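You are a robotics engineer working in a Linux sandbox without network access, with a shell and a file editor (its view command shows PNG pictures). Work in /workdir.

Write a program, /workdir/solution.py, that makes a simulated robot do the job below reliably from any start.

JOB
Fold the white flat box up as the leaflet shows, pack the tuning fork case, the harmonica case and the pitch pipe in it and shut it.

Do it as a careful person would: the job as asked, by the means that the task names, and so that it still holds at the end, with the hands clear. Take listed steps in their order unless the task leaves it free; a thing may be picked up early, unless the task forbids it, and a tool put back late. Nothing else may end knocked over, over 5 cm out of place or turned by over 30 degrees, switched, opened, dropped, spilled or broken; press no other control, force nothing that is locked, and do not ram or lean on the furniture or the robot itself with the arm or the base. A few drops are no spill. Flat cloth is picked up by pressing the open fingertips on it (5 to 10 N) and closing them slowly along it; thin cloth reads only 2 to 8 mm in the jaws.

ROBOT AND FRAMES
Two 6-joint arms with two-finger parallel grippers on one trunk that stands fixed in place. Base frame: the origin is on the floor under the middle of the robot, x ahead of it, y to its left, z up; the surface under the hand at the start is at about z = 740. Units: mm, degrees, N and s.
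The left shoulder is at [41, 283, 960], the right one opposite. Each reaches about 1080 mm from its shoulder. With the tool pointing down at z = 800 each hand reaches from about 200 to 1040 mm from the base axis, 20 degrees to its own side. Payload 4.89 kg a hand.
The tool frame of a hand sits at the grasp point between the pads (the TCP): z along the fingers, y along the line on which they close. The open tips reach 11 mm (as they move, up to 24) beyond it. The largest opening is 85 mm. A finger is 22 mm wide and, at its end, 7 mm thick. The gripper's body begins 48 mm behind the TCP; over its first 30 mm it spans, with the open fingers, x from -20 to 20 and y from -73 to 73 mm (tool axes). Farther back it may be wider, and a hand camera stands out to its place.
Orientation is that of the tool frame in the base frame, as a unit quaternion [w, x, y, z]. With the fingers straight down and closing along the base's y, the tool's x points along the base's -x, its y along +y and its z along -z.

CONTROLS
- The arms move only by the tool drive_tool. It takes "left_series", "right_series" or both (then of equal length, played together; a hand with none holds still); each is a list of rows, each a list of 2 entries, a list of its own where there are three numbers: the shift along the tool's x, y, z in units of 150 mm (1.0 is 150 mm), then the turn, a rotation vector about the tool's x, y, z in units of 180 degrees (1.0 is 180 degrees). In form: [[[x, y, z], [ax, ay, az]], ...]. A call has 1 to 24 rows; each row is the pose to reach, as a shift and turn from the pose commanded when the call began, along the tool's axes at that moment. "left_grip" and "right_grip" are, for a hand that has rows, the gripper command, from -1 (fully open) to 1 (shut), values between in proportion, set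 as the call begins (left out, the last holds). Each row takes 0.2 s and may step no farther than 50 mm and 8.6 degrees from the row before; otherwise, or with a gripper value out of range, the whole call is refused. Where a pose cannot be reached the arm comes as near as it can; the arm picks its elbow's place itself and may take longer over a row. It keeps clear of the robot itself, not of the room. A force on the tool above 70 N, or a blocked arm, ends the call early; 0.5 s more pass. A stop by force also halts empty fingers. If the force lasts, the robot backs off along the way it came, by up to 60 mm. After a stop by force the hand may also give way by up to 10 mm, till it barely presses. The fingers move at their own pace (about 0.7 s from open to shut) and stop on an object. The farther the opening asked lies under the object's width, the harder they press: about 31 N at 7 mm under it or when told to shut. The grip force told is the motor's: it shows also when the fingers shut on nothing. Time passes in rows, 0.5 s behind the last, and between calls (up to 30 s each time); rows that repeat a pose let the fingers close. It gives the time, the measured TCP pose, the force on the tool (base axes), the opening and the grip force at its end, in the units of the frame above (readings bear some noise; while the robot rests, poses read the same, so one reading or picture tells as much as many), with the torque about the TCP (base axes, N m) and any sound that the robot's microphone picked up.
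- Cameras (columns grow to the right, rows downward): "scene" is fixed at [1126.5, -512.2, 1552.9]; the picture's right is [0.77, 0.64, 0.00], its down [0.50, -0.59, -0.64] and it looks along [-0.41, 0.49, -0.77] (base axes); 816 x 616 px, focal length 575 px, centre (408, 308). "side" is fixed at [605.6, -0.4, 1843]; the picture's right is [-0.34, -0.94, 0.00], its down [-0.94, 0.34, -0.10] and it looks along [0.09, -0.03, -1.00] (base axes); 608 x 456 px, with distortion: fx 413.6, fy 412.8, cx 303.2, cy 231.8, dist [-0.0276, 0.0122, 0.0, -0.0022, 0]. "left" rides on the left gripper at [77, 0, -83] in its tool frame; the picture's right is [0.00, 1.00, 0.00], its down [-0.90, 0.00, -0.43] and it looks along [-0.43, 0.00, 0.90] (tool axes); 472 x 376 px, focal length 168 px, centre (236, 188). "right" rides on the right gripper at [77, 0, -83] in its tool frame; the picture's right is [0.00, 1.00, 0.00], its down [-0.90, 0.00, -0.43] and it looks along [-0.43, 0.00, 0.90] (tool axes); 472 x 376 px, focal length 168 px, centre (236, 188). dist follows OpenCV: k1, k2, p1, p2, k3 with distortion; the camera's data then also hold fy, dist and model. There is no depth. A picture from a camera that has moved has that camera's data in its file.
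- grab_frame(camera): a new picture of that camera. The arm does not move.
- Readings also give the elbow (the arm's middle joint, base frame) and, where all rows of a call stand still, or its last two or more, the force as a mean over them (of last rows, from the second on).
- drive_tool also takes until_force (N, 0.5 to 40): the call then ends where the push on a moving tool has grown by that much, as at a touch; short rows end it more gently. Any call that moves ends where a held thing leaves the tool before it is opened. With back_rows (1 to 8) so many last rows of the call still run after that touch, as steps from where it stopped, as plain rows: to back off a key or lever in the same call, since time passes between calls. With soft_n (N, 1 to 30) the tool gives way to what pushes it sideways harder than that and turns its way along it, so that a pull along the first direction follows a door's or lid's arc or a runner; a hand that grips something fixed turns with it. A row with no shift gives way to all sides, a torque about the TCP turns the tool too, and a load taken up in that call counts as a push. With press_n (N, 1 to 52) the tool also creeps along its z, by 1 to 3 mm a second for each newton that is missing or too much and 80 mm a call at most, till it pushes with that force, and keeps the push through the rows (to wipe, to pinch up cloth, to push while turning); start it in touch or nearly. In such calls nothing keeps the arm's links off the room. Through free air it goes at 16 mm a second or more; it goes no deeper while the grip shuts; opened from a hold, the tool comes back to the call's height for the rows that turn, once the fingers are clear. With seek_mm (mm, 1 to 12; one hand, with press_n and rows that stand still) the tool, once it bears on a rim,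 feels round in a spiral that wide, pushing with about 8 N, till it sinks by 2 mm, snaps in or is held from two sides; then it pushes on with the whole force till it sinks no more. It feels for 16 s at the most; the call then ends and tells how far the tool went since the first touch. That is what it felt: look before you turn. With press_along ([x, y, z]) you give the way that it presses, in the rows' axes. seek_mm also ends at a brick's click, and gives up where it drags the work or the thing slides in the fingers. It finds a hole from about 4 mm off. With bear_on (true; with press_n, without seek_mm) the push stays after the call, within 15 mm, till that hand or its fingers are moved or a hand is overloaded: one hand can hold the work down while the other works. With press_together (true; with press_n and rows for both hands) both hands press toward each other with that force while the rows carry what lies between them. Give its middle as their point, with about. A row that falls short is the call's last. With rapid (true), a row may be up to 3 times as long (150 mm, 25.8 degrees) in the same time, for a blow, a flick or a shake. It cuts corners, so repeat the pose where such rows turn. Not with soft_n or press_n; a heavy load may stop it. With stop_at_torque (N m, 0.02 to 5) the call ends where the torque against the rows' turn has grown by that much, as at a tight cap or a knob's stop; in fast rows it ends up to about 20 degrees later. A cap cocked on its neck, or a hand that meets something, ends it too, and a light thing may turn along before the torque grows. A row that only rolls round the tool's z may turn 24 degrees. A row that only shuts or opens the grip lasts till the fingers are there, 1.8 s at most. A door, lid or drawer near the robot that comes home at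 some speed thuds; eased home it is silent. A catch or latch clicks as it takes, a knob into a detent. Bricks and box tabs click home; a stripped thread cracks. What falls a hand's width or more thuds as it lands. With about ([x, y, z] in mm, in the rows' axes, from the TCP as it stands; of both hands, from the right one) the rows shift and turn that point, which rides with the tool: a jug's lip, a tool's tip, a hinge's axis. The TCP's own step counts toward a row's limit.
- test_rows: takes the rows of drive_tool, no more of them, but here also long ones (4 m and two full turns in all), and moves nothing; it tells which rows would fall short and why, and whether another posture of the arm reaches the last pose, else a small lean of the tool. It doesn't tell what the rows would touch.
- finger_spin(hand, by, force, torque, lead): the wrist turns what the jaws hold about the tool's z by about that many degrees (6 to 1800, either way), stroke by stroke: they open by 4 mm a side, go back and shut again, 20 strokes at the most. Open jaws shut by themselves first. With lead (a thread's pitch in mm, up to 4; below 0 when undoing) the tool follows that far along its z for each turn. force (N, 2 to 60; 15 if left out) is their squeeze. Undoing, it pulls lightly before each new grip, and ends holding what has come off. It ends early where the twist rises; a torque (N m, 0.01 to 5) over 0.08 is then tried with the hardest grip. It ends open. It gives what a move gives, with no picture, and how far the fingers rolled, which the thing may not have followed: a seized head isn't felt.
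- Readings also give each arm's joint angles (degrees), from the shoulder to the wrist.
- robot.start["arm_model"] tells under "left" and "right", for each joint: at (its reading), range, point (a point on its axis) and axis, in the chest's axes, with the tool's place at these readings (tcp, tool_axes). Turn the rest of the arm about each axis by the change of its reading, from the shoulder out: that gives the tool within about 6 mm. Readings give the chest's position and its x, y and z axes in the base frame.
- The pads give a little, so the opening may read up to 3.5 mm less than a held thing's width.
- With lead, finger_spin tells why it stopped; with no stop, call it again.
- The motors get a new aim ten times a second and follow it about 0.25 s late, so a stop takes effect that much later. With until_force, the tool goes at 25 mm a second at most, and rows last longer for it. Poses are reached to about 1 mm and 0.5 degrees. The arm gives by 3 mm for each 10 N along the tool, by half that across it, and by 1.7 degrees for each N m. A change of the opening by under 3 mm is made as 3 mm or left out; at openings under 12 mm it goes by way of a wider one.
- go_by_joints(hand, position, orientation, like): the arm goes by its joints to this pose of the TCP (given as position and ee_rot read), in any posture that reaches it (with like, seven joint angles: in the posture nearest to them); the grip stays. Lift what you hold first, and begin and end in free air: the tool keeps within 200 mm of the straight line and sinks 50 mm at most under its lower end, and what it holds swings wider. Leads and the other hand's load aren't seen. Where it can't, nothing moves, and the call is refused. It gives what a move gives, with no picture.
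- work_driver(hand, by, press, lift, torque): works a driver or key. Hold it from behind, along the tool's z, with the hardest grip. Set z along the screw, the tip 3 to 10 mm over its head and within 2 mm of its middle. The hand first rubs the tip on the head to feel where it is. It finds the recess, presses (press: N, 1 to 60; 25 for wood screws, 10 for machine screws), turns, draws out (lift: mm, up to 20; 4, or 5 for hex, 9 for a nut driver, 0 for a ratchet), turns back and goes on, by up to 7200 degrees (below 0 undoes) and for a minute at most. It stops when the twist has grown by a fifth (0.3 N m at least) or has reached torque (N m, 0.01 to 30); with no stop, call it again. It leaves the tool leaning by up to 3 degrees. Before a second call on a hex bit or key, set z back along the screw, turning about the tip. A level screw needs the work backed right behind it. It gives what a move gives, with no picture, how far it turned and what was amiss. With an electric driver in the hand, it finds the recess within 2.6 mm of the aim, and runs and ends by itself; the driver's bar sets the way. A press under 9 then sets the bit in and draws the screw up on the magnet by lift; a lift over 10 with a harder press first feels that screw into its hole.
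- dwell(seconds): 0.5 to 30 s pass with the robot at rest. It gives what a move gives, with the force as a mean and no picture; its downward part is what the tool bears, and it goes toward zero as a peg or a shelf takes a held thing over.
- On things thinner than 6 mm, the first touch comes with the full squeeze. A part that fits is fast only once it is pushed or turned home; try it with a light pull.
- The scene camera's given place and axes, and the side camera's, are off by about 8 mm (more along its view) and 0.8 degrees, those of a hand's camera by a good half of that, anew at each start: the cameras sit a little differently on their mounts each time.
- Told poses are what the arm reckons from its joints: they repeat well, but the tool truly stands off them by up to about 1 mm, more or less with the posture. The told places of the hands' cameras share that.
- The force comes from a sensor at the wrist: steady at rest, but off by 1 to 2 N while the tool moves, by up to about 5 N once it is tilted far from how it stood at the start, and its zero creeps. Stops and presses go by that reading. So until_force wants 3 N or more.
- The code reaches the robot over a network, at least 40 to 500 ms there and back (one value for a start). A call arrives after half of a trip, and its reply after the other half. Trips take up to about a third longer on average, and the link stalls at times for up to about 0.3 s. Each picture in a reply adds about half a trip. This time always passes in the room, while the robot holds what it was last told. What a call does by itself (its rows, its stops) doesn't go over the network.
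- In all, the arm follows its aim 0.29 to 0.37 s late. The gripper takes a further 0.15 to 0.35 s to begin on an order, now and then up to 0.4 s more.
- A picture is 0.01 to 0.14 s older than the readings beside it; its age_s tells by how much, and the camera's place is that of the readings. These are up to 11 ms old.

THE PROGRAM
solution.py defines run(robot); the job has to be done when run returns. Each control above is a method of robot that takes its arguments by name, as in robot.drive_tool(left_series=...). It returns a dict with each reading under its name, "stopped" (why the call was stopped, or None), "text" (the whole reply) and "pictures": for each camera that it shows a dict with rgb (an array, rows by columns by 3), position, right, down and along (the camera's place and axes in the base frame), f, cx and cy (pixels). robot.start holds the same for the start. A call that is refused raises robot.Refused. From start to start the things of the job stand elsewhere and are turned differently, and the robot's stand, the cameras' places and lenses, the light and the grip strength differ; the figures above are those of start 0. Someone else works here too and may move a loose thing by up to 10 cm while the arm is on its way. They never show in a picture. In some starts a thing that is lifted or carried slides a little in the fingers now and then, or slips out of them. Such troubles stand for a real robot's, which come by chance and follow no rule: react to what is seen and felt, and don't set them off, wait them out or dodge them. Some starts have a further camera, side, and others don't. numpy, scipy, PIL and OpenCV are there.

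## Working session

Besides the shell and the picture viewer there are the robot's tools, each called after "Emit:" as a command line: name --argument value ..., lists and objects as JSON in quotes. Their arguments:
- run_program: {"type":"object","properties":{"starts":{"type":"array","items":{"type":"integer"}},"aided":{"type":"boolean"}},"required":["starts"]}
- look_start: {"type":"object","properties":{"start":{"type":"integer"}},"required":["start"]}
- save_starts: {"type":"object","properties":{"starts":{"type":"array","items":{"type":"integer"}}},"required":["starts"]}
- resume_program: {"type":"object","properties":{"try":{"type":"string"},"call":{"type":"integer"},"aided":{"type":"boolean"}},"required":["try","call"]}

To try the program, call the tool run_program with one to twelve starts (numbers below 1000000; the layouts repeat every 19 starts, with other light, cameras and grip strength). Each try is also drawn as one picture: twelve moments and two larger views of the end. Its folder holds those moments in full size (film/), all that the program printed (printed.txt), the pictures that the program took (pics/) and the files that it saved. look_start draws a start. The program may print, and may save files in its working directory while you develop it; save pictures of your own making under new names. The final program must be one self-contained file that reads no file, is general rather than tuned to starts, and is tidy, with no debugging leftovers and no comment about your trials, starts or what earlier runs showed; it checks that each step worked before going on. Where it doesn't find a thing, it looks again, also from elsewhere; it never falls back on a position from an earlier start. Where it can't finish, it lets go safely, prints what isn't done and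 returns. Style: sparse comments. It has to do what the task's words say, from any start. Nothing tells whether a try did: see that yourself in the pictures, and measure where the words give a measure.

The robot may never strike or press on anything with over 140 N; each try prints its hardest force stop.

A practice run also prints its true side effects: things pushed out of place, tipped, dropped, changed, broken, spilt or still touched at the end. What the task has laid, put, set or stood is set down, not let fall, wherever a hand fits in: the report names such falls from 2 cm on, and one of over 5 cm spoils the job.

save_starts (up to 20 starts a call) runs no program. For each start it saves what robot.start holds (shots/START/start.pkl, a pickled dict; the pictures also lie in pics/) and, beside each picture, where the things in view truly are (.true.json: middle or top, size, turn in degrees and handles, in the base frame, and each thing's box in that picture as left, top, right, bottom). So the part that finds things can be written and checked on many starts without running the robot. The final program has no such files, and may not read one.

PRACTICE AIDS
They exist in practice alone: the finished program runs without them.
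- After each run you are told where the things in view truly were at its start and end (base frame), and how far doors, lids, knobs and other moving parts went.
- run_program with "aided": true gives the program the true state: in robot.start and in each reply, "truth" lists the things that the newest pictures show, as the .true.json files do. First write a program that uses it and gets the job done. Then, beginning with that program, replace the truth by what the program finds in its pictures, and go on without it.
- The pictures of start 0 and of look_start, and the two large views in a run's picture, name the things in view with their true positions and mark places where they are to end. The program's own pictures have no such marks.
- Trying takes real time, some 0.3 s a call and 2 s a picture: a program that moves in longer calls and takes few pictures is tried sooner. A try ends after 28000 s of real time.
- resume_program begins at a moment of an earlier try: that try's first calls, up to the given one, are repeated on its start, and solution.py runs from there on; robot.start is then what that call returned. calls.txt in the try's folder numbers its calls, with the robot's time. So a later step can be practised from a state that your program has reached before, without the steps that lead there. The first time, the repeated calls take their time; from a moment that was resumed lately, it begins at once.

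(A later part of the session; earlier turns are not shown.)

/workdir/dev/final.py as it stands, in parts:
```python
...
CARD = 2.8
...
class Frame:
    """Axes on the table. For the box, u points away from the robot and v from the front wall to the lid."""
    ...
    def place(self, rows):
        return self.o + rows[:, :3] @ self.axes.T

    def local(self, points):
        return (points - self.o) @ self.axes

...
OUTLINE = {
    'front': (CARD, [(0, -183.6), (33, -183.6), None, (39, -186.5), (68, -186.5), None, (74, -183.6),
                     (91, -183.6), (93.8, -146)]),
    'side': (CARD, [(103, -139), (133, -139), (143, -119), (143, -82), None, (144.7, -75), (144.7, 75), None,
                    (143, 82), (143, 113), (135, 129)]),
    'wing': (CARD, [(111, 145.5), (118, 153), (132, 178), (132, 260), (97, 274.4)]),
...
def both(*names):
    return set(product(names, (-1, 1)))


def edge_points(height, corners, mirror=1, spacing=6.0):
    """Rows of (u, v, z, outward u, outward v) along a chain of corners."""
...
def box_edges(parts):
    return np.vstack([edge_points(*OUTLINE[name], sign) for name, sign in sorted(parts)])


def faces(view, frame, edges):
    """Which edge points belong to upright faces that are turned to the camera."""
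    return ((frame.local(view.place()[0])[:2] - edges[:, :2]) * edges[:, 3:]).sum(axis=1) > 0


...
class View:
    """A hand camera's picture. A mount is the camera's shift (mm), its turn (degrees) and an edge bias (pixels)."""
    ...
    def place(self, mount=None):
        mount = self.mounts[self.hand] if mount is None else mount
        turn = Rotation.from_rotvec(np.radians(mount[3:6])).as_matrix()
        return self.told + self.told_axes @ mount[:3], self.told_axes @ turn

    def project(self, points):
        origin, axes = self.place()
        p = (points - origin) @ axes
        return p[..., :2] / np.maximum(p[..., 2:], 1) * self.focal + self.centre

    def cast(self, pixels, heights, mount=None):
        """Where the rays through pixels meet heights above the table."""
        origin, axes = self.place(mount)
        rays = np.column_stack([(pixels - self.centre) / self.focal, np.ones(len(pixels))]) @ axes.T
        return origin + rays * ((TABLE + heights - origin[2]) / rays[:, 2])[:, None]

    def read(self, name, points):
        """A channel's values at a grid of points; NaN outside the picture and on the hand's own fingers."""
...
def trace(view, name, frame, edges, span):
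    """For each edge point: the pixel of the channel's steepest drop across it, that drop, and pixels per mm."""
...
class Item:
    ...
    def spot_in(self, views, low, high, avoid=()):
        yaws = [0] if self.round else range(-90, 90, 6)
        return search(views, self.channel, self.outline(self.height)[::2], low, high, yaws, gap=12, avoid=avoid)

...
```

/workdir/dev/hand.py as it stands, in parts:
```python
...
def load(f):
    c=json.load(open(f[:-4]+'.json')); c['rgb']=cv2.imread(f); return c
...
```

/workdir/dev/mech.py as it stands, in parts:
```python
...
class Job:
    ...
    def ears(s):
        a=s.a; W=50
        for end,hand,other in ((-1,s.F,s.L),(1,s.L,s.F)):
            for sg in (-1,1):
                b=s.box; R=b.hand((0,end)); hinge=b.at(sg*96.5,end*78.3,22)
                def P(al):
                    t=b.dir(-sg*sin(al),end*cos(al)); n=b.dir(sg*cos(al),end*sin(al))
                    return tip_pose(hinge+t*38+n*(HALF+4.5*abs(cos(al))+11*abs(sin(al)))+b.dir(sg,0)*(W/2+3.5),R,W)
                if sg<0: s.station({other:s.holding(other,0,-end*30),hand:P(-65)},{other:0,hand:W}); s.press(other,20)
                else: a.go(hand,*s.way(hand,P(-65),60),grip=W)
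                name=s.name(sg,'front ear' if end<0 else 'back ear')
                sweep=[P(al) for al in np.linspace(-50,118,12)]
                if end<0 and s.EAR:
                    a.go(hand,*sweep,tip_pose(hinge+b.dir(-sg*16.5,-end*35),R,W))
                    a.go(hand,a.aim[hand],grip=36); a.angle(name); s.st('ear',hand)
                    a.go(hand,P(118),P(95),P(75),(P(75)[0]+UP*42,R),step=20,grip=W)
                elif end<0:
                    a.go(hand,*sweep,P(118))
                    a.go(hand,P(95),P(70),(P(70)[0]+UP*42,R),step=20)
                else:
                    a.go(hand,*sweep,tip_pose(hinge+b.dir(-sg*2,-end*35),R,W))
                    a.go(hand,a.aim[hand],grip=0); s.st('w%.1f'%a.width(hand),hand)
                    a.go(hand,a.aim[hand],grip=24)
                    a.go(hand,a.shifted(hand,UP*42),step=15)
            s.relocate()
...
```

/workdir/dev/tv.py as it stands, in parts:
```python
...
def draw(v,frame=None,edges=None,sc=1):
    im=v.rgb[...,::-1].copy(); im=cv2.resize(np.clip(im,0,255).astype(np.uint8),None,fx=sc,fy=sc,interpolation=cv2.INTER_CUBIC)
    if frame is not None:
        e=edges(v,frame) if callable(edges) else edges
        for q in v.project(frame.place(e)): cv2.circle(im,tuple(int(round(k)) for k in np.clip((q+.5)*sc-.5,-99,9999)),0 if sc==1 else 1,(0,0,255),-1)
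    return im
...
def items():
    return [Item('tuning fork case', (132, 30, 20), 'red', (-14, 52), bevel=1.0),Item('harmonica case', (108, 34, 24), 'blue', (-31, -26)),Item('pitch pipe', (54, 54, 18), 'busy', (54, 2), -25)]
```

```bash
cd /workdir; grep -E "drag|rel " runs/033_start17/log.txt | sed -n 4,30p | cut -c1-220; echo; grep -E "drag|rel " runs/033_start0/log.txt | head -24 | cut -c1-220; echo; grep -n "def drag" -A22 dev/mech.py | head -60
```

```text
#57 t110 make_room:822/drag:840 l*[ 16.6 235.   33.2] F[-0.2  0.4 -0.5] w0.0 r*[ -2.6 -19.8  33.5] F[-0.1 -0.2  1.1] w0.0 
#58 t112 make_room:822/drag:841 l*[ 18.1 233.6  27.7] F[-4.4  5.5 11.8] w0.0 r*[ -1.8 -18.5  27.3] F[-0.9 -2.4 10.2] w0.0 
#59 t118 make_room:822/drag:847 l*[ 39.9 302.4  27.4] F[-4.1 -5.7 16.2] w0.0 r*[-95.4  82.7  27.3] F[ 3.3 -3.1 10.4] w0.0 
#60 t121 make_room:822/drag:847 l*[ 48.5 326.5  27.5] F[-4.3 -7.  16.4] w0.0 r*[-113.4  119.7   27.1] F[-1.1 -5.4 16.1] w0.0 
#61 t122 make_room:822/drag:848 l*[ 48.7 330.4  49. ] F[-0.7  0.8 -1.1] w0.0 r*[-115.3  121.7   51.6] F[ 0.  -0.6  0.1] w0.0 
>>   drag [ 837.8 -138.9] 29.8 [704.1 -80. ]
>>   rel #71 1.00 box [727.4 -76. ] 7.4 err [0.7 0.1] 0.2 | 
#72 t140 make_room:822/drag:840 l*[ 16.6 234.4  32.1] F[-0.8  0.6 -0.3] w0.0 r*[ -2.6 -19.7  31.9] F[ 0.2 -0.   1. ] w0.0 
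#73 t142 make_room:822/drag:841 l*[ 17.5 233.7  27.8] F[-3.8  5.  10.9] w0.0 r*[ -2.4 -18.9  27.3] F[-4.4 -3.4 10.6] w0.0 
#74 t146 make_room:822/drag:847 l*[ 27.  227.4  27.8] F[-3.7  5.4  9.5] w0.0 r*[-33.4 -19.8  27.3] F[ 7.2 -1.  14.7] w0.0 
#75 t147 make_room:822/drag:848 l*[ 26.8 226.2  52.9] F[-0.2  0.  -1.1] w0.0 r*[-37.4 -19.5  48.5] F[ 0.5  0.  -0.2] w0.0 
>>   drag [727.4 -76. ] 7.4 [704.1 -80. ]
>>   rel #79 1.00 box [717.2 -80.7] 3.6 err [0.5 0. ] 0.2 | 
#80 t157 make_room:822/drag:840 l*[ 16.8 235.1  32.4] F[-0.1  0.3 -0.2] w0.0 r*[ -2.  -20.7  32.5] F[0.4 0.2 0.6] w0.0 
#81 t159 make_room:822/drag:841 l*[ 17.8 234.1  27.9] F[-4.8  4.5  9.6] w0.0 r*[ -1.2 -19.4  27.2] F[-2.  -3.3 10.9] w0.0 
#82 t162 make_room:822/drag:847 l*[ 19.7 234.   27.5] F[-6.7 -1.1 12.1] w0.0 r*[-21.1 -17.   27.4] F[ 6.7 -2.9 12.9] w0.0 
#83 t164 make_room:822/drag:848 l*[ 20.4 234.9  51.4] F[ 0.7  0.6 -0.7] w0.0 r*[-24.5 -16.8  49.6] F[-0.4  0.1  0.5] w0.0 
>>   drag [717.2 -80.7] 3.6 [704.1 -80. ]
>>   rel #87 1.00 box [716.9 -80.5] 3.3 err [0.4 0.1] 0.2 | 
#88 t174 make_room:822/drag:840 l*[ 17.2 235.   32.1] F[-0.6  0.7 -0.8] w0.0 r*[ -2.5 -19.9  32.3] F[-0.3  0.   1. ] w0.0 
#89 t176 make_room:822/drag:841 l*[ 17.8 233.9  27.6] F[-3.9  4.5 10.2] w0.0 r*[ -1.2 -19.3  27.5] F[-3.4 -2.9 10. ] w0.0 
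#90 t179 make_room:822/drag:847 l*[ 18.2 233.7  27.5] F[-3.5 -1.3 11.5] w0.0 r*[-21.1 -18.   27.2] F[ 6.  -1.7 11.1] w0.0 
#91 t180 make_room:822/drag:848 l*[ 18.2 234.7  50.6] F[ 0.2  0.4 -1.7] w0.0 r*[-24.3 -16.6  50. ] F[0.4 0.3 0.3] w0.0 
>>   drag [716.9 -80.5] 3.3 [704.1 -80. ]
>>   rel #95 1.00 box [716.2 -80.6] 3.1 err [0.6 0.1] 0.1 | 
#96 t189 make_room:822/drag:840 l*[ 16.9 235.   31.9] F[-0.4  0.1 -0.9] w0.0 r*[ -2.2 -20.8  32.5] F[-0.2 -0.3  0.6] w0.0 
#97 t192 make_room:822/drag:841 l*[ 17.3 234.   27.8] F[-4.5  4.3  9.9] w0.0 r*[ -1.2 -19.4  27.3] F[-2.5 -3.3 10.7] w0.0 

>>   rel #25 1.00 box [807.2  -9.8] 2.2 err [ 1.  -1.5] 0.2 | 
>>   rel #41 1.00 box [807.2  -9.9] 2.3 err [ 1.1 -1.4] 0.2 | 
#42 t64 make_room:822/drag:840 l*[ 17.3 235.7  33.1] F[0.  0.3 0.6] w0.0 r*[ -2.3 -19.6  33.6] F[0.4 0.5 1.3] w0.0 
#43 t66 make_room:822/drag:841 l*[ 18.3 234.7  27.8] F[-2.9  4.4 11.7] w0.0 r*[ -1.5 -18.9  27.6] F[-2.8 -5.1 10.4] w0.0 
#44 t71 make_room:822/drag:847 l*[-91.  228.3  27.6] F[ 6.4  3.6 14.7] w0.0 r*[-121.2  -26.5   27.5] F[ 6.4 -1.6 14.8] w0.0 
#45 t72 make_room:822/drag:848 l*[-94.8 226.5  50. ] F[-1.   0.4 -0.1] w0.0 r*[-124.9  -25.5   48.3] F[-0.4  0.6  0.5] w0.0 
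>>   drag [807.2  -9.9] 2.3 [703.5 -20. ]
>>   rel #49 1.00 box [701.9 -20.8] 1.2 err [ 1.1 -1.6] 0.1 | 
>>   rel #67 1.00 box [704.4 -20.8] 1.5 err [ 1.1 -1.3] 0.1 | lfe=-37 ls=83
>>   rel #82 1.00 box [704.8 -21. ] 1.0 err [ 0.9 -1.4] 0.1 | lfe=-37 ls=83 rfe=-36 rs=82
>>   rel #96 0.99 box [705.2 -21.8] 0.8 err [ 0.8 -1.1] 0.0 | lfe=78 ls=80 rfe=76 rs=81
>>   rel #112 0.99 box [705.4 -21.9] 0.8 err [ 0.8 -1.4] 0.1 | lbe=94 lfe=78 ls=79 rbe=93 rfe=76 rs=80
>>   rel #151 0.96 box [706.2 -23. ] 0.2 err [ 1.2 -0.7] 0.1 | fw=89 iw=93 lbe~94 lfe=90 ls=90 rbe=92 rfe=90 rs=90 wt=86
>>   rel #166 0.95 box [707.7 -23.6] -0.2 err [ 1.3 -0.7] 0.2 | fw=89 iw=93 lbe~94 lfe=90 llw=90 ls=90 rbe=92 rfe=90 rs=90 wt=86
>>   rel #181 0.96 box [708.4 -23.1] 0.1 err [ 1.4 -0.6] 0.1 | fw=89 iw=93 lbe~94 lfe=90 llw~90 ls=90 rbe=92 rfe=90 rlw=91 rs=90 wt=86
>>   rel #196 0.91 box [708.9 -24.3] 0.1 err [ 1.1 -0.1] 0.0 | fw=89 iw=93 lbe~94 lfe=90 llw~90 ls=90 lf=57 rbe=92 rfe=90 rlw=91 rs=90 wt=86
>>   rel #199 0.90 box [708.9 -24.4] 0.1 err [1.1 0.1] 0.0 | fw=89 iw=93 lbe~94 lfe=90 llw~90 ls=90 lf=57 rbe=92 rfe=90 rlw=91 rs=90 wt=86
>>   rel #215 0.91 box [708.8 -24.4] 0.1 err [1.1 0.1] 0.1 | fw=89 iw=93 lbe~94 lfe=90 llw~90 ls=90 lf=57 rbe=92 rfe=90 rlw=91 rs=90 wt=86
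>>   rel #231 0.90 box [708.7 -24.4] 0.0 err [1.2 0.1] 0.1 | fw=89 iw=93 lbe~94 lfe=90 llw~90 ls=90 lf=57 rbe=92 rfe=90 rlw=91 rs=90 wt=86
>>   rel #263 0.80 box [708.7 -24.2] 0.1 err [ 1.3 -0.1] 0.0 | fw=89 iw=93 lbe~94 lfe=90 llw~90 ls=90 lf=57 rbe=92 rfe=90 rlw=91 rs=90 wt=86

18:    def drag(s,goal):
19-        a,b=s.a,s.box
20-        def poses(f,z): return {s.F:tip_pose(f.at(0,-40,z),f.hand(lean=(-8,-12))),s.L:tip_pose(f.at(20,230,z),f.hand(lean=(-8,12)))}
21-        a.move({h:s.way(h,p)[1:] for h,p in poses(b,6).items()},grip={s.F:0,s.L:0})
22-        a.move({h:[a.aim[h]]*6 for h in HANDS},press_n=12)
23-        z={h:a.aim[h][0][2]-p[0][2] for h,p in poses(b,0).items()}
24-        fs=[Frame(b.o+(goal.o-b.o)*t,b.heading+(goal.heading-b.heading)*t,b.side) for t in np.linspace(0,1,7)[1:]]
25-        a.move({h:[poses(f,z[h])[h] for f in fs] for h in HANDS},step=8,press_n=12); s.box=goal; s.st('dragged',s.F,s.L)
26-        a.move({h:[a.shifted(h,UP*30)] for h in HANDS},step=15); s.relocate()
27-    def rise(s,z=85): s.a.move({h:s.way(h,s.a.aim[h],z)[:1] for h in HANDS})
28-    def station(s,poses,grip,z=85):
29-        s.rise(z); ways={}
30-        for h,p in poses.items():
31-            w=s.way(h,p,z); back=s.box.dir(0,-1 if h==s.F else 1)*45
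32-            ways[h]=[(w[0][0]+back,w[0][1]),(w[1][0]+back,w[1][1]),w[1],w[2]]
33-        s.a.move(ways,grip=grip)
34-    def press(s,hand,force):
35-        s.a.go(hand,*[s.a.aim[hand]]*6,press_n=force,along=-UP,bear_on=True)
36-    def holding(s,hand,u,v,lean=22): return tip_pose(s.box.at(u,v,8),s.box.hand(lean=(0,-lean if hand==s.F else lean)))
37-    def fold(s,hand,name,hinge,d,L,hpose,N=18,top=178,first=None,curl=1.,below=10):
38-        a,b=s.a,s.box; holder=s.L if hand==s.F else s.F
39-        R=b.hand((-1,0) if abs(d@b.dir(1,0))>.5 else (0,-1 if hand==s.F else 1))
40-        start=lambda z: tip_pose(hinge-d*(L+6)+UP*z,R,0,d)
```

```bash
cd /workdir; cat >> dev/tv.py <<'E'
def rec(run):
    R=pickle.load(open(f'/workdir/runs/{run}/views.pkl','rb'))
    for r in R:
        pic=dict(r['pic']); pic['rgb']=cv2.imdecode(pic['rgb'],1); r['view']=View(r['hand'],pic,r['tool'],r['width'],r['mounts'])
        r['B']=r['box'] and Frame(*r['box']); r['F']=r['true'] and Frame(*r['true'])
    return R
def at(R,*ns): return [r for r in R if r['n'] in ns]
E
cat dev/mont.py; cat > dev/t8.py <<'E'
exec(open('/workdir/dev/tv.py').read())
R=rec('033_start4'); ims=[]
for r in at(R,99,100,113,114):
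    ims.append(draw(r['view'],r['F'],box_edges(both('ear')),2))
cv2.imwrite('/workdir/dev/m1.png',np.vstack([np.hstack(ims[:2]),np.hstack(ims[2:])]))
E
python3 dev/t8.py
```

```text
import cv2, numpy as np, sys
def mont(ims, cols, scale=1.0):
    h=max(i.shape[0] for i in ims); w=max(i.shape[1] for i in ims)
    rows=(len(ims)+cols-1)//cols
    M=np.zeros((rows*h,cols*w,3),np.uint8)
    for k,i in enumerate(ims):
        M[(k//cols)*h:(k//cols)*h+i.shape[0],(k%cols)*w:(k%cols)*w+i.shape[1]]=i
    return cv2.resize(M,None,fx=scale,fy=scale,interpolation=cv2.INTER_AREA if scale<1 else cv2.INTER_CUBIC)
```

View /workdir/dev/m1.png

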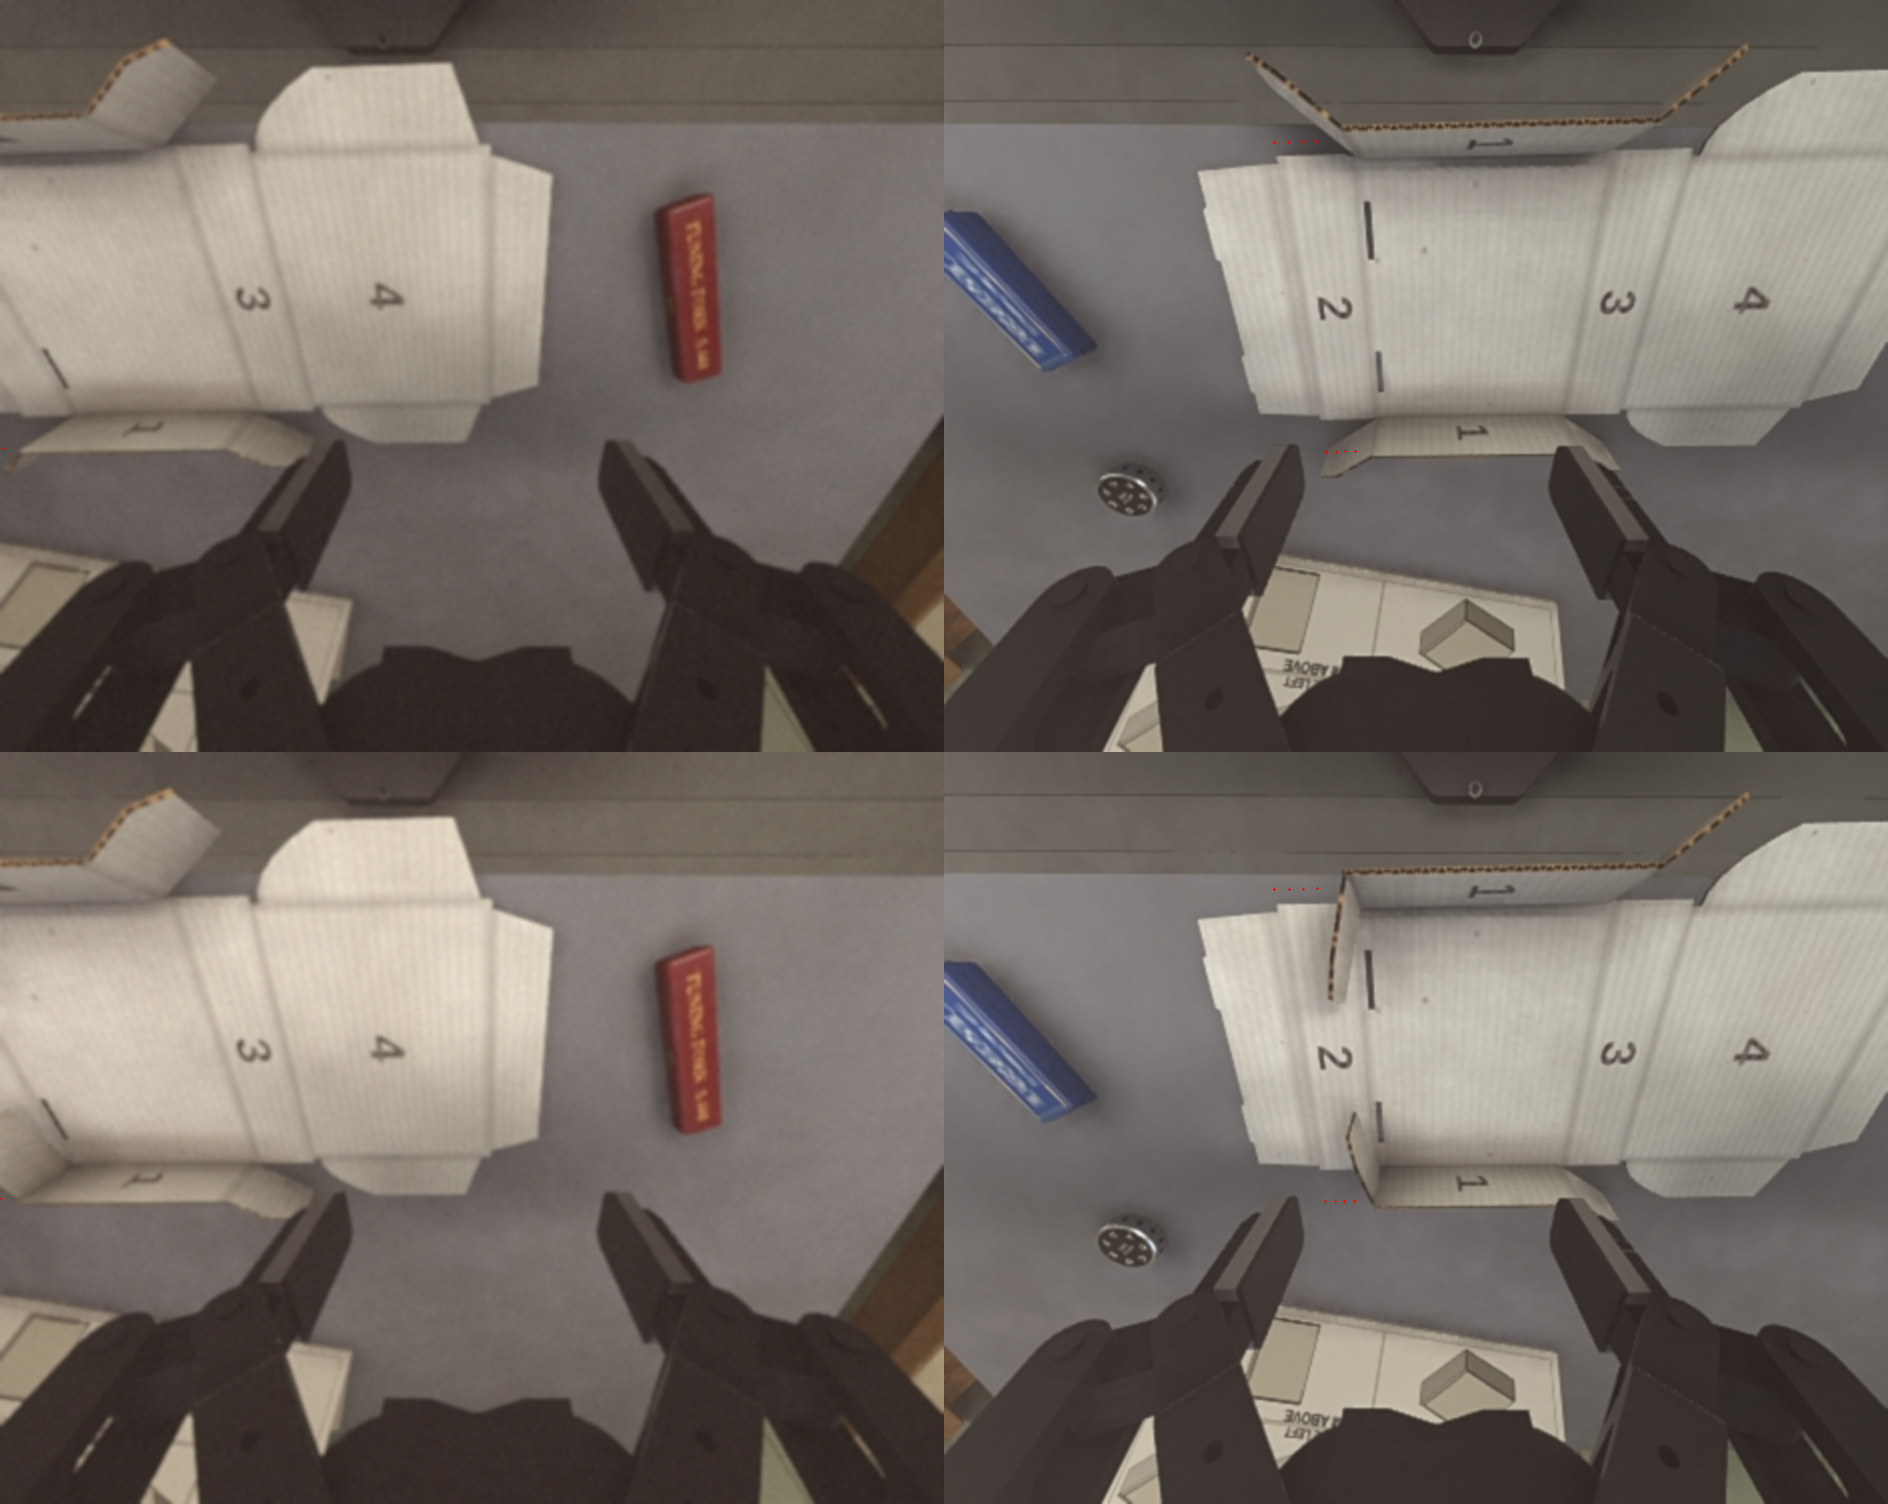

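```bash
cd /workdir; cat > dev/t8.py <<'E'
exec(open('/workdir/dev/tv.py').read())
np.set_printoptions(precision=2)
for run in ('033_start4','033_start5','033_start14','033_start0'):
    R=[r for r in rec(run) if ('side',1) not in r['parts'] and 'relocate' in r['where']][:6]
    for r in R:
        out=[]
        for sg in (-1,1):
            e=edge_points(46,[(68,-87),(92,-81)],sg,4)
            out.append(trace(r['view'],'light',r['B'],e,7)[1])
        print(run[4:],r['n'],r['hand'][0],[int(r['T'][k+' front ear']['now']) for k in ('left','right')],*out)
R=rec('033_start0'); ims=[]
for r in [r for r in R if 'is_shut' in r['where']]:
    rows=box_edges(both('shut')); rows=rows[~faces(r['view'],r['F'],rows)]
    ims.append(draw(r['view'],r['F'],rows,3)[0:800,200:1250])
cv2.imwrite('/workdir/dev/m1.png',np.hstack(ims))
E
python3 dev/t8.py; sed -n '/raise the back/,$p' runs/033_start0/log.txt | cut -c1-200
```

```text
start4 99 l [-37, -36] [nan nan nan nan nan nan] [ nan  nan  nan  nan  nan 0.02]
start4 100 r [-37, -36] [0.04 0.02 0.04 0.01 0.01 0.05] [0.1  0.15 0.13 0.12 0.13 0.1 ]
start4 113 l [75, 76] [nan nan nan nan nan nan] [nan nan nan nan nan nan]
start4 114 r [75, 76] [0.73 0.46 0.26 0.79 0.66 0.52] [0.69 0.4  0.39 0.58 0.54 0.36]
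start4 123 l [80, 76] [nan nan nan nan nan nan] [nan nan nan nan nan nan]
start4 124 r [80, 76] [0.66 0.67 0.35 0.75 0.76 0.51] [0.64 0.43 0.45 0.55 0.55 0.39]
start5 144 l [-36, -37] [ 0.03  0.04  0.02  0.03  0.02 -0.  ] [0.08 0.12 0.13 0.04 0.03 0.04]
start5 145 r [-36, -37] [nan nan nan nan nan nan] [ nan  nan  nan  nan 0.03 0.01]
start5 158 l [76, 75] [0.28 0.23 0.17 0.4  0.31 0.18] [0.39 0.19 0.19 0.24 0.26 0.21]
start5 159 r [76, 75] [nan nan nan nan nan nan] [ nan  nan  nan  nan  nan 0.14]
start5 168 l [76, 79] [0.11 0.27 0.26 0.35 0.27 0.17] [0.33 0.19 0.13 0.17 0.25 0.18]
start5 169 r [76, 79] [nan nan nan nan nan nan] [ nan  nan  nan  nan  nan 0.22]
start14 120 l [-37, -35] [nan nan nan nan nan nan] [ nan  nan  nan  nan 0.01 0.01]
start14 121 r [-37, -35] [0.01 0.01 0.01 0.01 0.01 0.  ] [0.12 0.1  0.14 0.05 0.07 0.06]
start14 134 l [77, 77] [nan nan nan nan nan nan] [ nan  nan  nan  nan  nan 0.23]
start14 135 r [77, 77] [0.24 0.28 0.38 0.41 0.44 0.3 ] [0.37 0.36 0.29 0.25 0.33 0.26]
start14 144 l [82, 77] [nan nan nan nan nan nan] [nan nan nan nan nan 0.3]
start14 145 r [82, 77] [0.38 0.31 0.27 0.45 0.44 0.23] [0.4  0.36 0.3  0.31 0.33 0.29]
start0 81 l [-37, -35] [nan nan nan nan nan nan] [  nan   nan  0.    0.01  0.01 -0.  ]
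start0 82 r [-37, -35] [0.03 0.02 0.02 0.02 0.04 0.02] [0.09 0.12 0.11 0.04 0.05 0.05]
start0 95 l [77, 76] [nan nan nan nan nan nan] [ nan  nan  nan 0.23 0.2  0.15]
start0 96 r [77, 76] [0.45 0.31 0.25 0.5  0.35 0.35] [0.44 0.34 0.3  0.32 0.27 0.1 ]
start0 111 l [77, 76] [nan nan nan nan nan nan] [ nan  nan 0.09 0.18 0.18 0.14]
start0 112 r [77, 76] [0.61 0.21 0.22 0.44 0.45 0.31] [0.48 0.45 0.32 0.29 0.34 0.17]
>> == raise the back wall #263 t485
#264 t486 raise_back:1080/station:542/rise:533 l*[ 20.9 269.4 174.7] F[-0.  -0.3 -0.8] w85.2 r*[ 19.9 -40.1 174.5] F[ 0.1 -0.  -0.1] w85.2 
#265 t489 raise_back:1080/station:548 l*[ -0.5 326.2  69. ] F[ 1.1 -0.2 -0.6] w41.9 r*[ -0.2 -78.9  42.7] F[ 0.5 -0.7  0.2] w29.4 
#266 t490 raise_back:1081 l*[  0.3 307.8  39.3] F[-0.2 -0.3 -1.1] w41.9 r[  0.  -78.9  42.8] F[ 0.8 -0.8  0.1] w29.4 
#267 t492 raise_back:1082 l*[  0.3 307.6  39.6] F[ 0.6 -1.8 -0.8] w2.8 r*[ -0.1 -78.7  42.8] F[ 0.3  0.9 -0.2] w9.6 
#268 t495 raise_back:1089 l*[ -0.4 136.3 237.2] F[-0.8  1.1 -1.9] w2.8 r[ -0.1 -79.1  42.8] F[-0.3 -0.3  2.2] w9.6 
#269 t497 raise_back:1091 l*[ -0.2 228.9 169.7] F[ 1.   0.1 -0.6] w2.8 r[ -0.1 -78.7  42.7] F[-0.  -1.6  0.3] w9.6 
#270 t498 raise_back:1092/grip:128 l*[ -0.3 228.9 169.6] F[ 0.1 -0.  -0.1] w30.1 r[  0.  -78.7  42.7] F[ 0.4 -0.2  1.7] w9.6 
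#271 t499 raise_back:1093 l*[  0.3 217.3 212.3] F[-0.2 -0.3 -0.7] w30.1 r[  0.  -78.7  42.9] F[-0.3  0.2 -0.5] w9.6 
>> == shut the lid #271 t499
#272 t503 shut:1162/swing_lid_up:1104 l*[ -0.3 332.9  31.9] F[ 0.2 -0.7 -1.3] w0.0 r[  0.1 -78.7  42.7] F[ 0.6  0.1 -0.5] w9.6 
#273 t507 shut:1162/swing_lid_up:1105 l*[ -0.2 210.8 159.2] F[ 0.2  0.9 -2. ] w0.0 r[  0.  -78.7  42.7] F[ 0.1 -0.6  0.2] w9.6 
#274 t510 shut:1162/swing_lid_up:1111 l*[ -0.3 167.9 183.4] F[ 1.1  1.  -2.3] w0.0 r[ -0.1 -78.9  42.7] F[-0.5 -1.4  0.3] w9.6 
#275 t512 shut:1162/swing_lid_up:1112 l*[  0.  159.7 165.3] F[ 0.9  0.4 -0.1] w85.2 r[  0.  -78.8  42.7] F[-1.9 -1.8  1.5] w9.6 
#276 t514 shut:1170/lower_lid:1116 l*[ -0.4 104.7 123.6] F[0.2 0.8 0.9] w85.2 r[  0.  -79.   42.6] F[-1.  -1.7 -1. ] w9.6 
#277 t516 shut:1170/lower_lid:1117/grip:128 l[ -0.4 104.8 123.4] F[0.8 0.7 0.2] w85.2 r*[ -0.1 -78.6  42.7] F[0.2 0.4 0. ] w26.4 
#278 t517 shut:1170/lower_lid:1118 l[ -0.4 104.7 123.4] F[ 0.9  0.7 -0.3] w85.2 r*[   0.1 -149.5   87.5] F[-0.2 -0.3 -0.3] w26.4 
#279 t520 shut:1170/lower_lid:1119 l[ -0.4 105.6 123.3] F[ 0.7  0.9 -0.5] w85.2 r*[  -0.1 -108.6   43.9] F[ 0.6 -3.4  0.6] w0.0 
#280 t523 shut:1170/lower_lid:1120 l*[-0.1 51.9 66.2] F[1.3 1.9 0.6] w85.6 r[  -0.3 -108.3   43.8] F[ 0.5 -2.1  1.2] w0.0 
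#281 t525 shut:1170/lower_lid:1121 l[-0.4 51.8 66.1] F[0.9 0.1 1.3] w85.2 r*[   0.1 -148.7  126.3] F[ 0.7 -0.1  1.2] w0.0 
#282 t526 shut:1171/tuck_flap:1128 l[ 0.2 51.6 66.4] F[0.1 0.6 0.6] w85.2 r*[  -0.  -109.   106.6] F[ 0.5 -0.1  1. ] w0.0 
#283 t529 shut:1171/tuck_flap:1129 l[ 0.5 53.  65.5] F[1.2 4.2 0. ] w85.6 r*[  0.9 -80.1  90.1] F[ 0.2 -6.2  1.9] w0.0 
#284 t530 shut:1171/tuck_flap:1130 l*[ 0.6 52.3 60.7] F[0.1 5.1 6.7] w85.6 r*[  0.9 -81.6  81. ] F[ 1.8 -5.1 -0.4] w0.0 
#285 t532 shut:1171/tuck_flap:1132 l[ 0.8 51.9 58.2] F[1.7 1.6 3.1] w85.6 r*[   0.2 -106.1  114.3] F[0.1 0.3 0.2] w0.0 
#286 t534 shut:1172/press_lid:1140 l[ 0.5 51.4 57.6] F[1.5 1.  3.3] w85.6 r*[ -0.3 -64.6 104.4] F[ 0.3 -0.6  0.4] w0.0 
#287 t537 shut:1172/press_lid:1141 l[-0.  51.2 56.2] F[ 0.9  0.5 -0.5] w85.2 r*[  0.1 -64.5  67.3] F[-1.8 -0.6 10.7] w0.0 
#288 t539 shut:1172/press_lid:1142/press:132 l[-0.3 51.2 56.5] F[ 0.9  0.2 -0.7] w85.2 r*[  0.1 -64.5  66.6] F[-5.8 -1.6 24.5] w0.0 
#289 t541 shut:1172/press_lid:1144 l[ 0.1 51.1 56. ] F[ 0.8 -0.1 -0.6] w85.2 r*[ -0.7 -66.5 114.5] F[0.9 0.7 0.5] w0.0 
#290 t542 shut:1172/press_lid:1145 l[ 0.1 50.7 56.1] F[ 1.2 -0.5 -1.3] w85.2 r*[  -0.4 -167.1  148.3] F[ 0.3 -0.4  0.2] w0.0 
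#291 t545 shut:1172/press_lid:1146 l*[  0.1  65.5 126.6] F[ 0.4 -0.8 -1.4] w85.2 r[  -0.3 -166.9  148.5] F[ 0.6 -0.2  0.5] w0.0 
#292 t546 shut:1172/press_lid:1147 l*[ -0.2 145.7 256.6] F[ 0.8 -0.2 -1.5] w85.2 r[  -0.2 -166.7  148.5] F[ 0.7 -0.4  0.9] w0.0 
>>   pressed True
#294 t552 shut:1172/is_shut:1156/look_at_box:588/look_from:579 l*[ 20.1 154.9 260. ] F[ 0.   0.1 -0.7] w85.2 r*[  19.4 -154.1  260.2] F[-0.5 -0.4  0. ] w85.2 
   fit light 0.68 [712.7 -21.1] 0.3 cpu 0.0
>>   is_shut False 0.68 box [708.7 -24.2] 0.1 err [2.3 1.2] -0.1 | bw=88 fw=89 iw=93 lbe=89 lfe=90 llw~90 ls~90 lid=95 lf=85 rbe=89 rfe=90 rlw=90 rs~90 wt=86
#297 t555 shut:1167 l*[  0.7 218.2 166.7] F[-0.1 -0.1 -2. ] w85.2 r*[ -0.5 -78.2  67.9] F[-1.4 -0.5  4.2] w30.4 ['stopped in row 7 (right hand): the force on the tool passed its limit at 70 N (the rea
>>   ! #297 shut:1167 ['stopped in row 7 (right hand): the force on the tool passed its limit at 70 N (the readings are from after the stop); the commanded pose is now the me']
#298 t557 let_go:563 l*[  0.7 218.2 167.1] F[ 0.3  0.3 -1.6] w85.2 r*[ -0.6 -78.4  68. ] F[ 0.6 -0.8  0.4] w48.4 
#299 t559 let_go:564 l*[  0.4 239.5 212.5] F[ 0.6 -0.4 -1.4] w85.2 r*[  0.  -78.3 117.5] F[ 0.3 -0.2 -0.1] w48.4 
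#300 t560 let_go:565/rise:533 l*[  0.5 239.5 224.1] F[ 0.1 -0.7 -1.9] w85.2 r*[  0.1 -78.4 224.1] F[-0.2  0.   0.1] w48.4 
#301 t562 let_go:566/go_home:553 l*[-107.4  354.5  220.3] F[-0.1  0.1 -0.9] w85.2 r*[-109.5 -305.7  220.2] F[ 0.5  0.6 -0.2] w48.4 
>> end #301 t562 cpu 14
```

View /workdir/dev/m1.png

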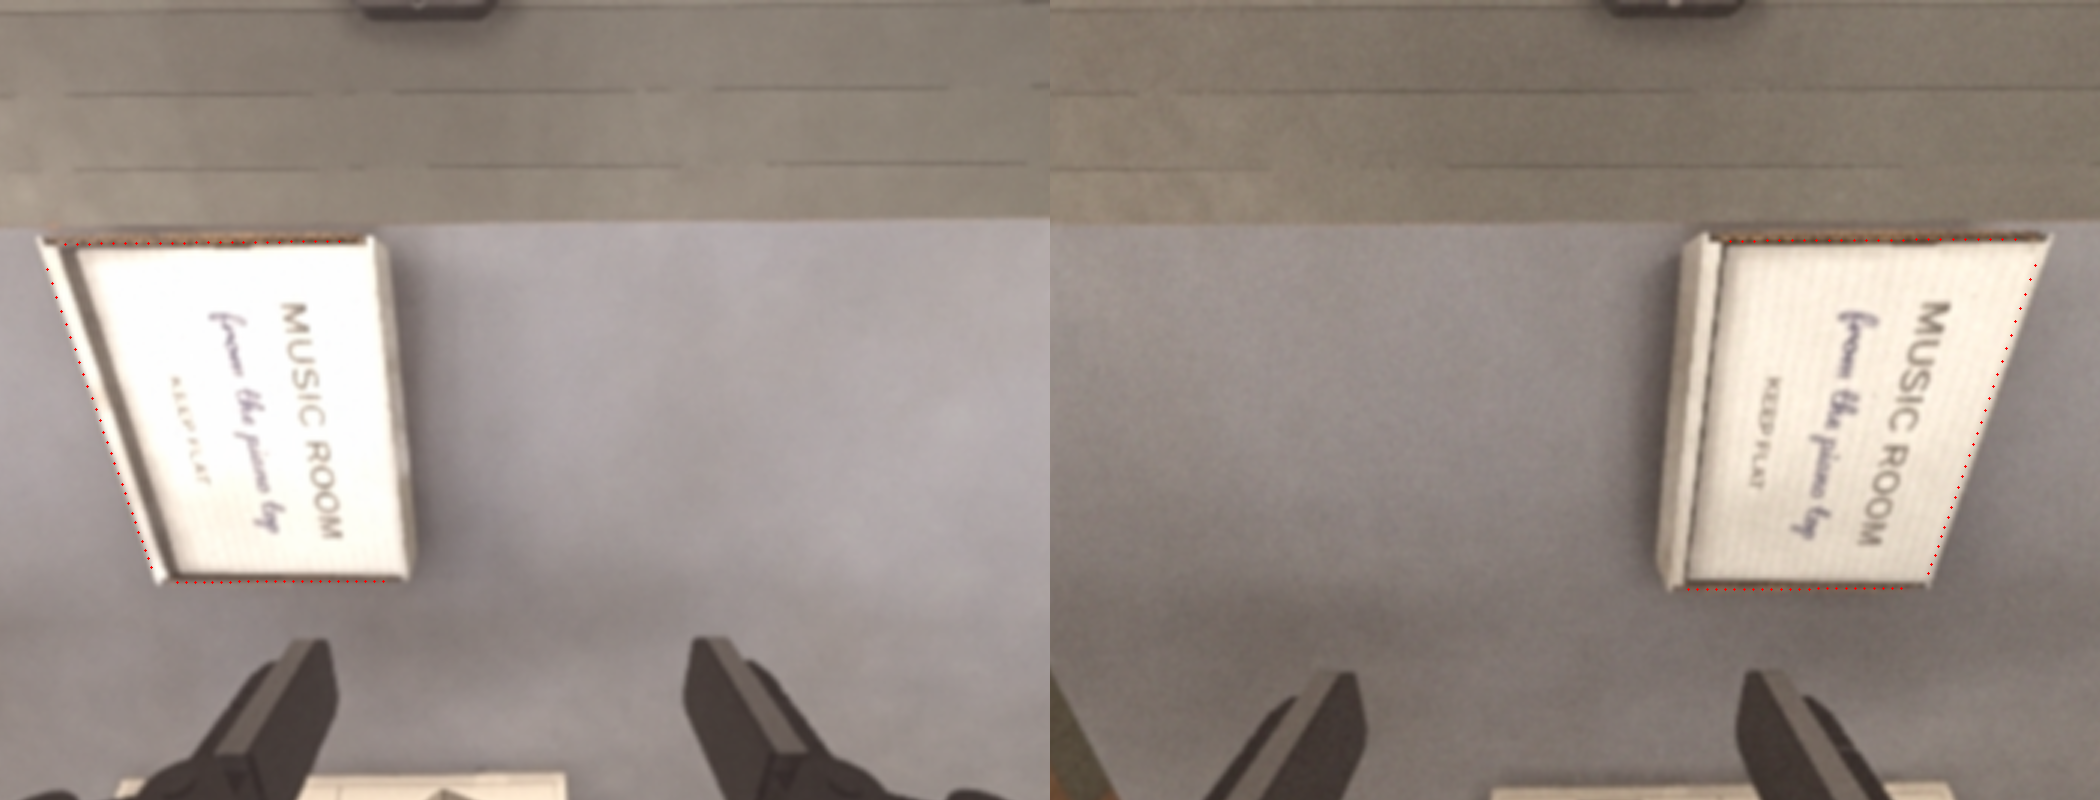

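```bash
cd /workdir; cat > dev/t8.py <<'E'
exec(open('/workdir/dev/tv.py').read())
np.set_printoptions(precision=2)
for run in ('033_start4','033_start5','033_start14','033_start0'):
    R=[r for r in rec(run) if ('side',1) not in r['parts'] and 'relocate' in r['where']][:4]
    for r in R:
        out=[]
        for sg in (-1,1):
            e=edge_points(42,[(135,-121),(112,-90)],sg,6)
            out.append(trace(r['view'],'light',r['B'],e,8)[1])
        if np.isfinite(out).sum()>3: print(run[4:],r['n'],r['hand'][0],[int(r['T'][k+' front ear']['now']) for k in ('left','right')],*out)
R=rec('033_start0'); ims=[]
OUTLINE['shut']=(47.0,[(0,-84),(88,-84),None,(93.4,-66),(93.4,72),None,(88,85),(0,85)])
V=[r for r in R if 'is_shut' in r['where']]
for r in V:
    print(trace(r['view'],'light',r['B'],box_edges(both('shut')),5)[1][::3])
it=items()
for r in V+[r for r in R if 'relocate' in r['where']][-2:]:
    print(r['n'],[round(i.spot_in([r['view']],r['B'].at(*i.spot)[:2]-25,r['B'].at(*i.spot)[:2]+25)[0],2) for i in it])
E
python3 dev/t8.py
```

```text
start4 100 r [-37, -36] [0.49 0.46 0.71 0.53 0.81 0.39] [0.15 0.27 0.25 0.19 0.46 0.42]
start4 114 r [75, 76] [0.17 0.12 0.01 0.01 0.11 0.15] [ 0.02 -0.   -0.    0.01  0.   -0.01]
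start5 144 l [-36, -37] [0.35 0.37 0.46 0.25 0.51 0.17] [ nan 0.31 0.35 0.44 0.45 0.35]
start5 145 r [-36, -37] [nan nan nan nan nan nan] [ nan 0.15 0.32 0.37 0.37 0.27]
start5 158 l [76, 75] [0.15 0.05 0.02 0.02 0.08 0.13] [0.01 0.01 0.02 0.02 0.02 0.04]
start5 159 r [76, 75] [nan nan nan nan nan nan] [ nan  nan 0.03 0.02 0.03 0.03]
start14 120 l [-37, -35] [nan nan nan nan nan nan] [ nan 0.12 0.19 0.12 0.08 0.11]
start14 121 r [-37, -35] [0.34 0.4  0.51 0.26 0.47 0.4 ] [0.08 0.14 0.18 0.17 0.26 0.24]
start14 135 r [77, 77] [0.12 0.06 0.03 0.1  0.1  0.1 ] [ 0.01  0.    0.    0.    0.01 -0.  ]
start0 81 l [-37, -35] [nan nan nan nan nan nan] [0.01 0.06 0.14 0.09 0.18 0.17]
start0 82 r [-37, -35] [0.32 0.44 0.56 0.38 0.54 0.38] [0.13 0.28 0.26 0.28 0.33 0.35]
start0 95 l [77, 76] [nan nan nan nan nan nan] [0.01 0.   0.   0.01 0.   0.02]
start0 96 r [77, 76] [0.08 0.02 0.07 0.02 0.02 0.09] [0.02 0.02 0.01 0.02 0.01 0.  ]
[0.32 0.23 0.3  0.3  0.28 0.4  0.51 0.54 0.59 0.73 0.64 0.72 0.76 0.29 0.25 0.38 0.3  0.29 0.3  0.27 0.34 0.31 0.49 0.6  0.62 0.67 0.59 0.6  0.57 0.5  0.38
 0.39 0.35 0.19]
[0.39 0.3  0.36 0.33 0.37 0.74 0.65 0.74 0.73 0.72 0.71 0.66 0.66 0.29 0.34 0.36 0.31 0.41 0.41 0.4  0.38 0.23 0.64 0.63 0.68 0.59 0.54 0.52 0.52 0.54 0.39
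 0.39 0.35 0.34]
295 [np.float64(0.01), np.float64(0.16), np.float64(0.29)]
296 [np.float64(0.0), np.float64(0.08), np.float64(0.37)]
262 [np.float64(0.8), np.float64(0.74), np.float64(0.94)]
263 [np.float64(0.99), np.float64(0.99), np.float64(0.98)]
```

```bash
cd /workdir; cat > dev/t8.py <<'E'
exec(open('/workdir/dev/tv.py').read())
R=rec('033_start0'); ims=[]
def show(r,B=None,sc=3):
    v=r['view']; B=B or r['B']; rows=box_edges(r['parts']); rows=rows[(rows[:,2]==CARD)|~faces(v,B,rows)]
    px,drop,scale=trace(v,'light',B,rows,3); im=draw(v,sc=sc)
    seen=B.local(v.cast(px,rows[:,2])); e=((seen[:,:2]-rows[:,:2])*rows[:,3:5]).sum(1)*scale-v.mounts[v.hand][6]
    for q,d,k in zip(v.project(B.place(rows)),drop,e):
        if np.isfinite(d): cv2.circle(im,tuple(int(round(x)) for x in (q+.5)*sc-.5),2,(255,0,0) if d<.07 else (0,200,0) if abs(k)<1.5 else (0,0,255),-1)
    return im
for r in at(R,262,263): ims.append(show(r)[50:800,150:1300] if r['hand']=='right' else show(r)[50:800,0:900])
cv2.imwrite('/workdir/dev/m1.png',np.hstack(ims))
E
python3 dev/t8.py
```

```text
(no output)
```

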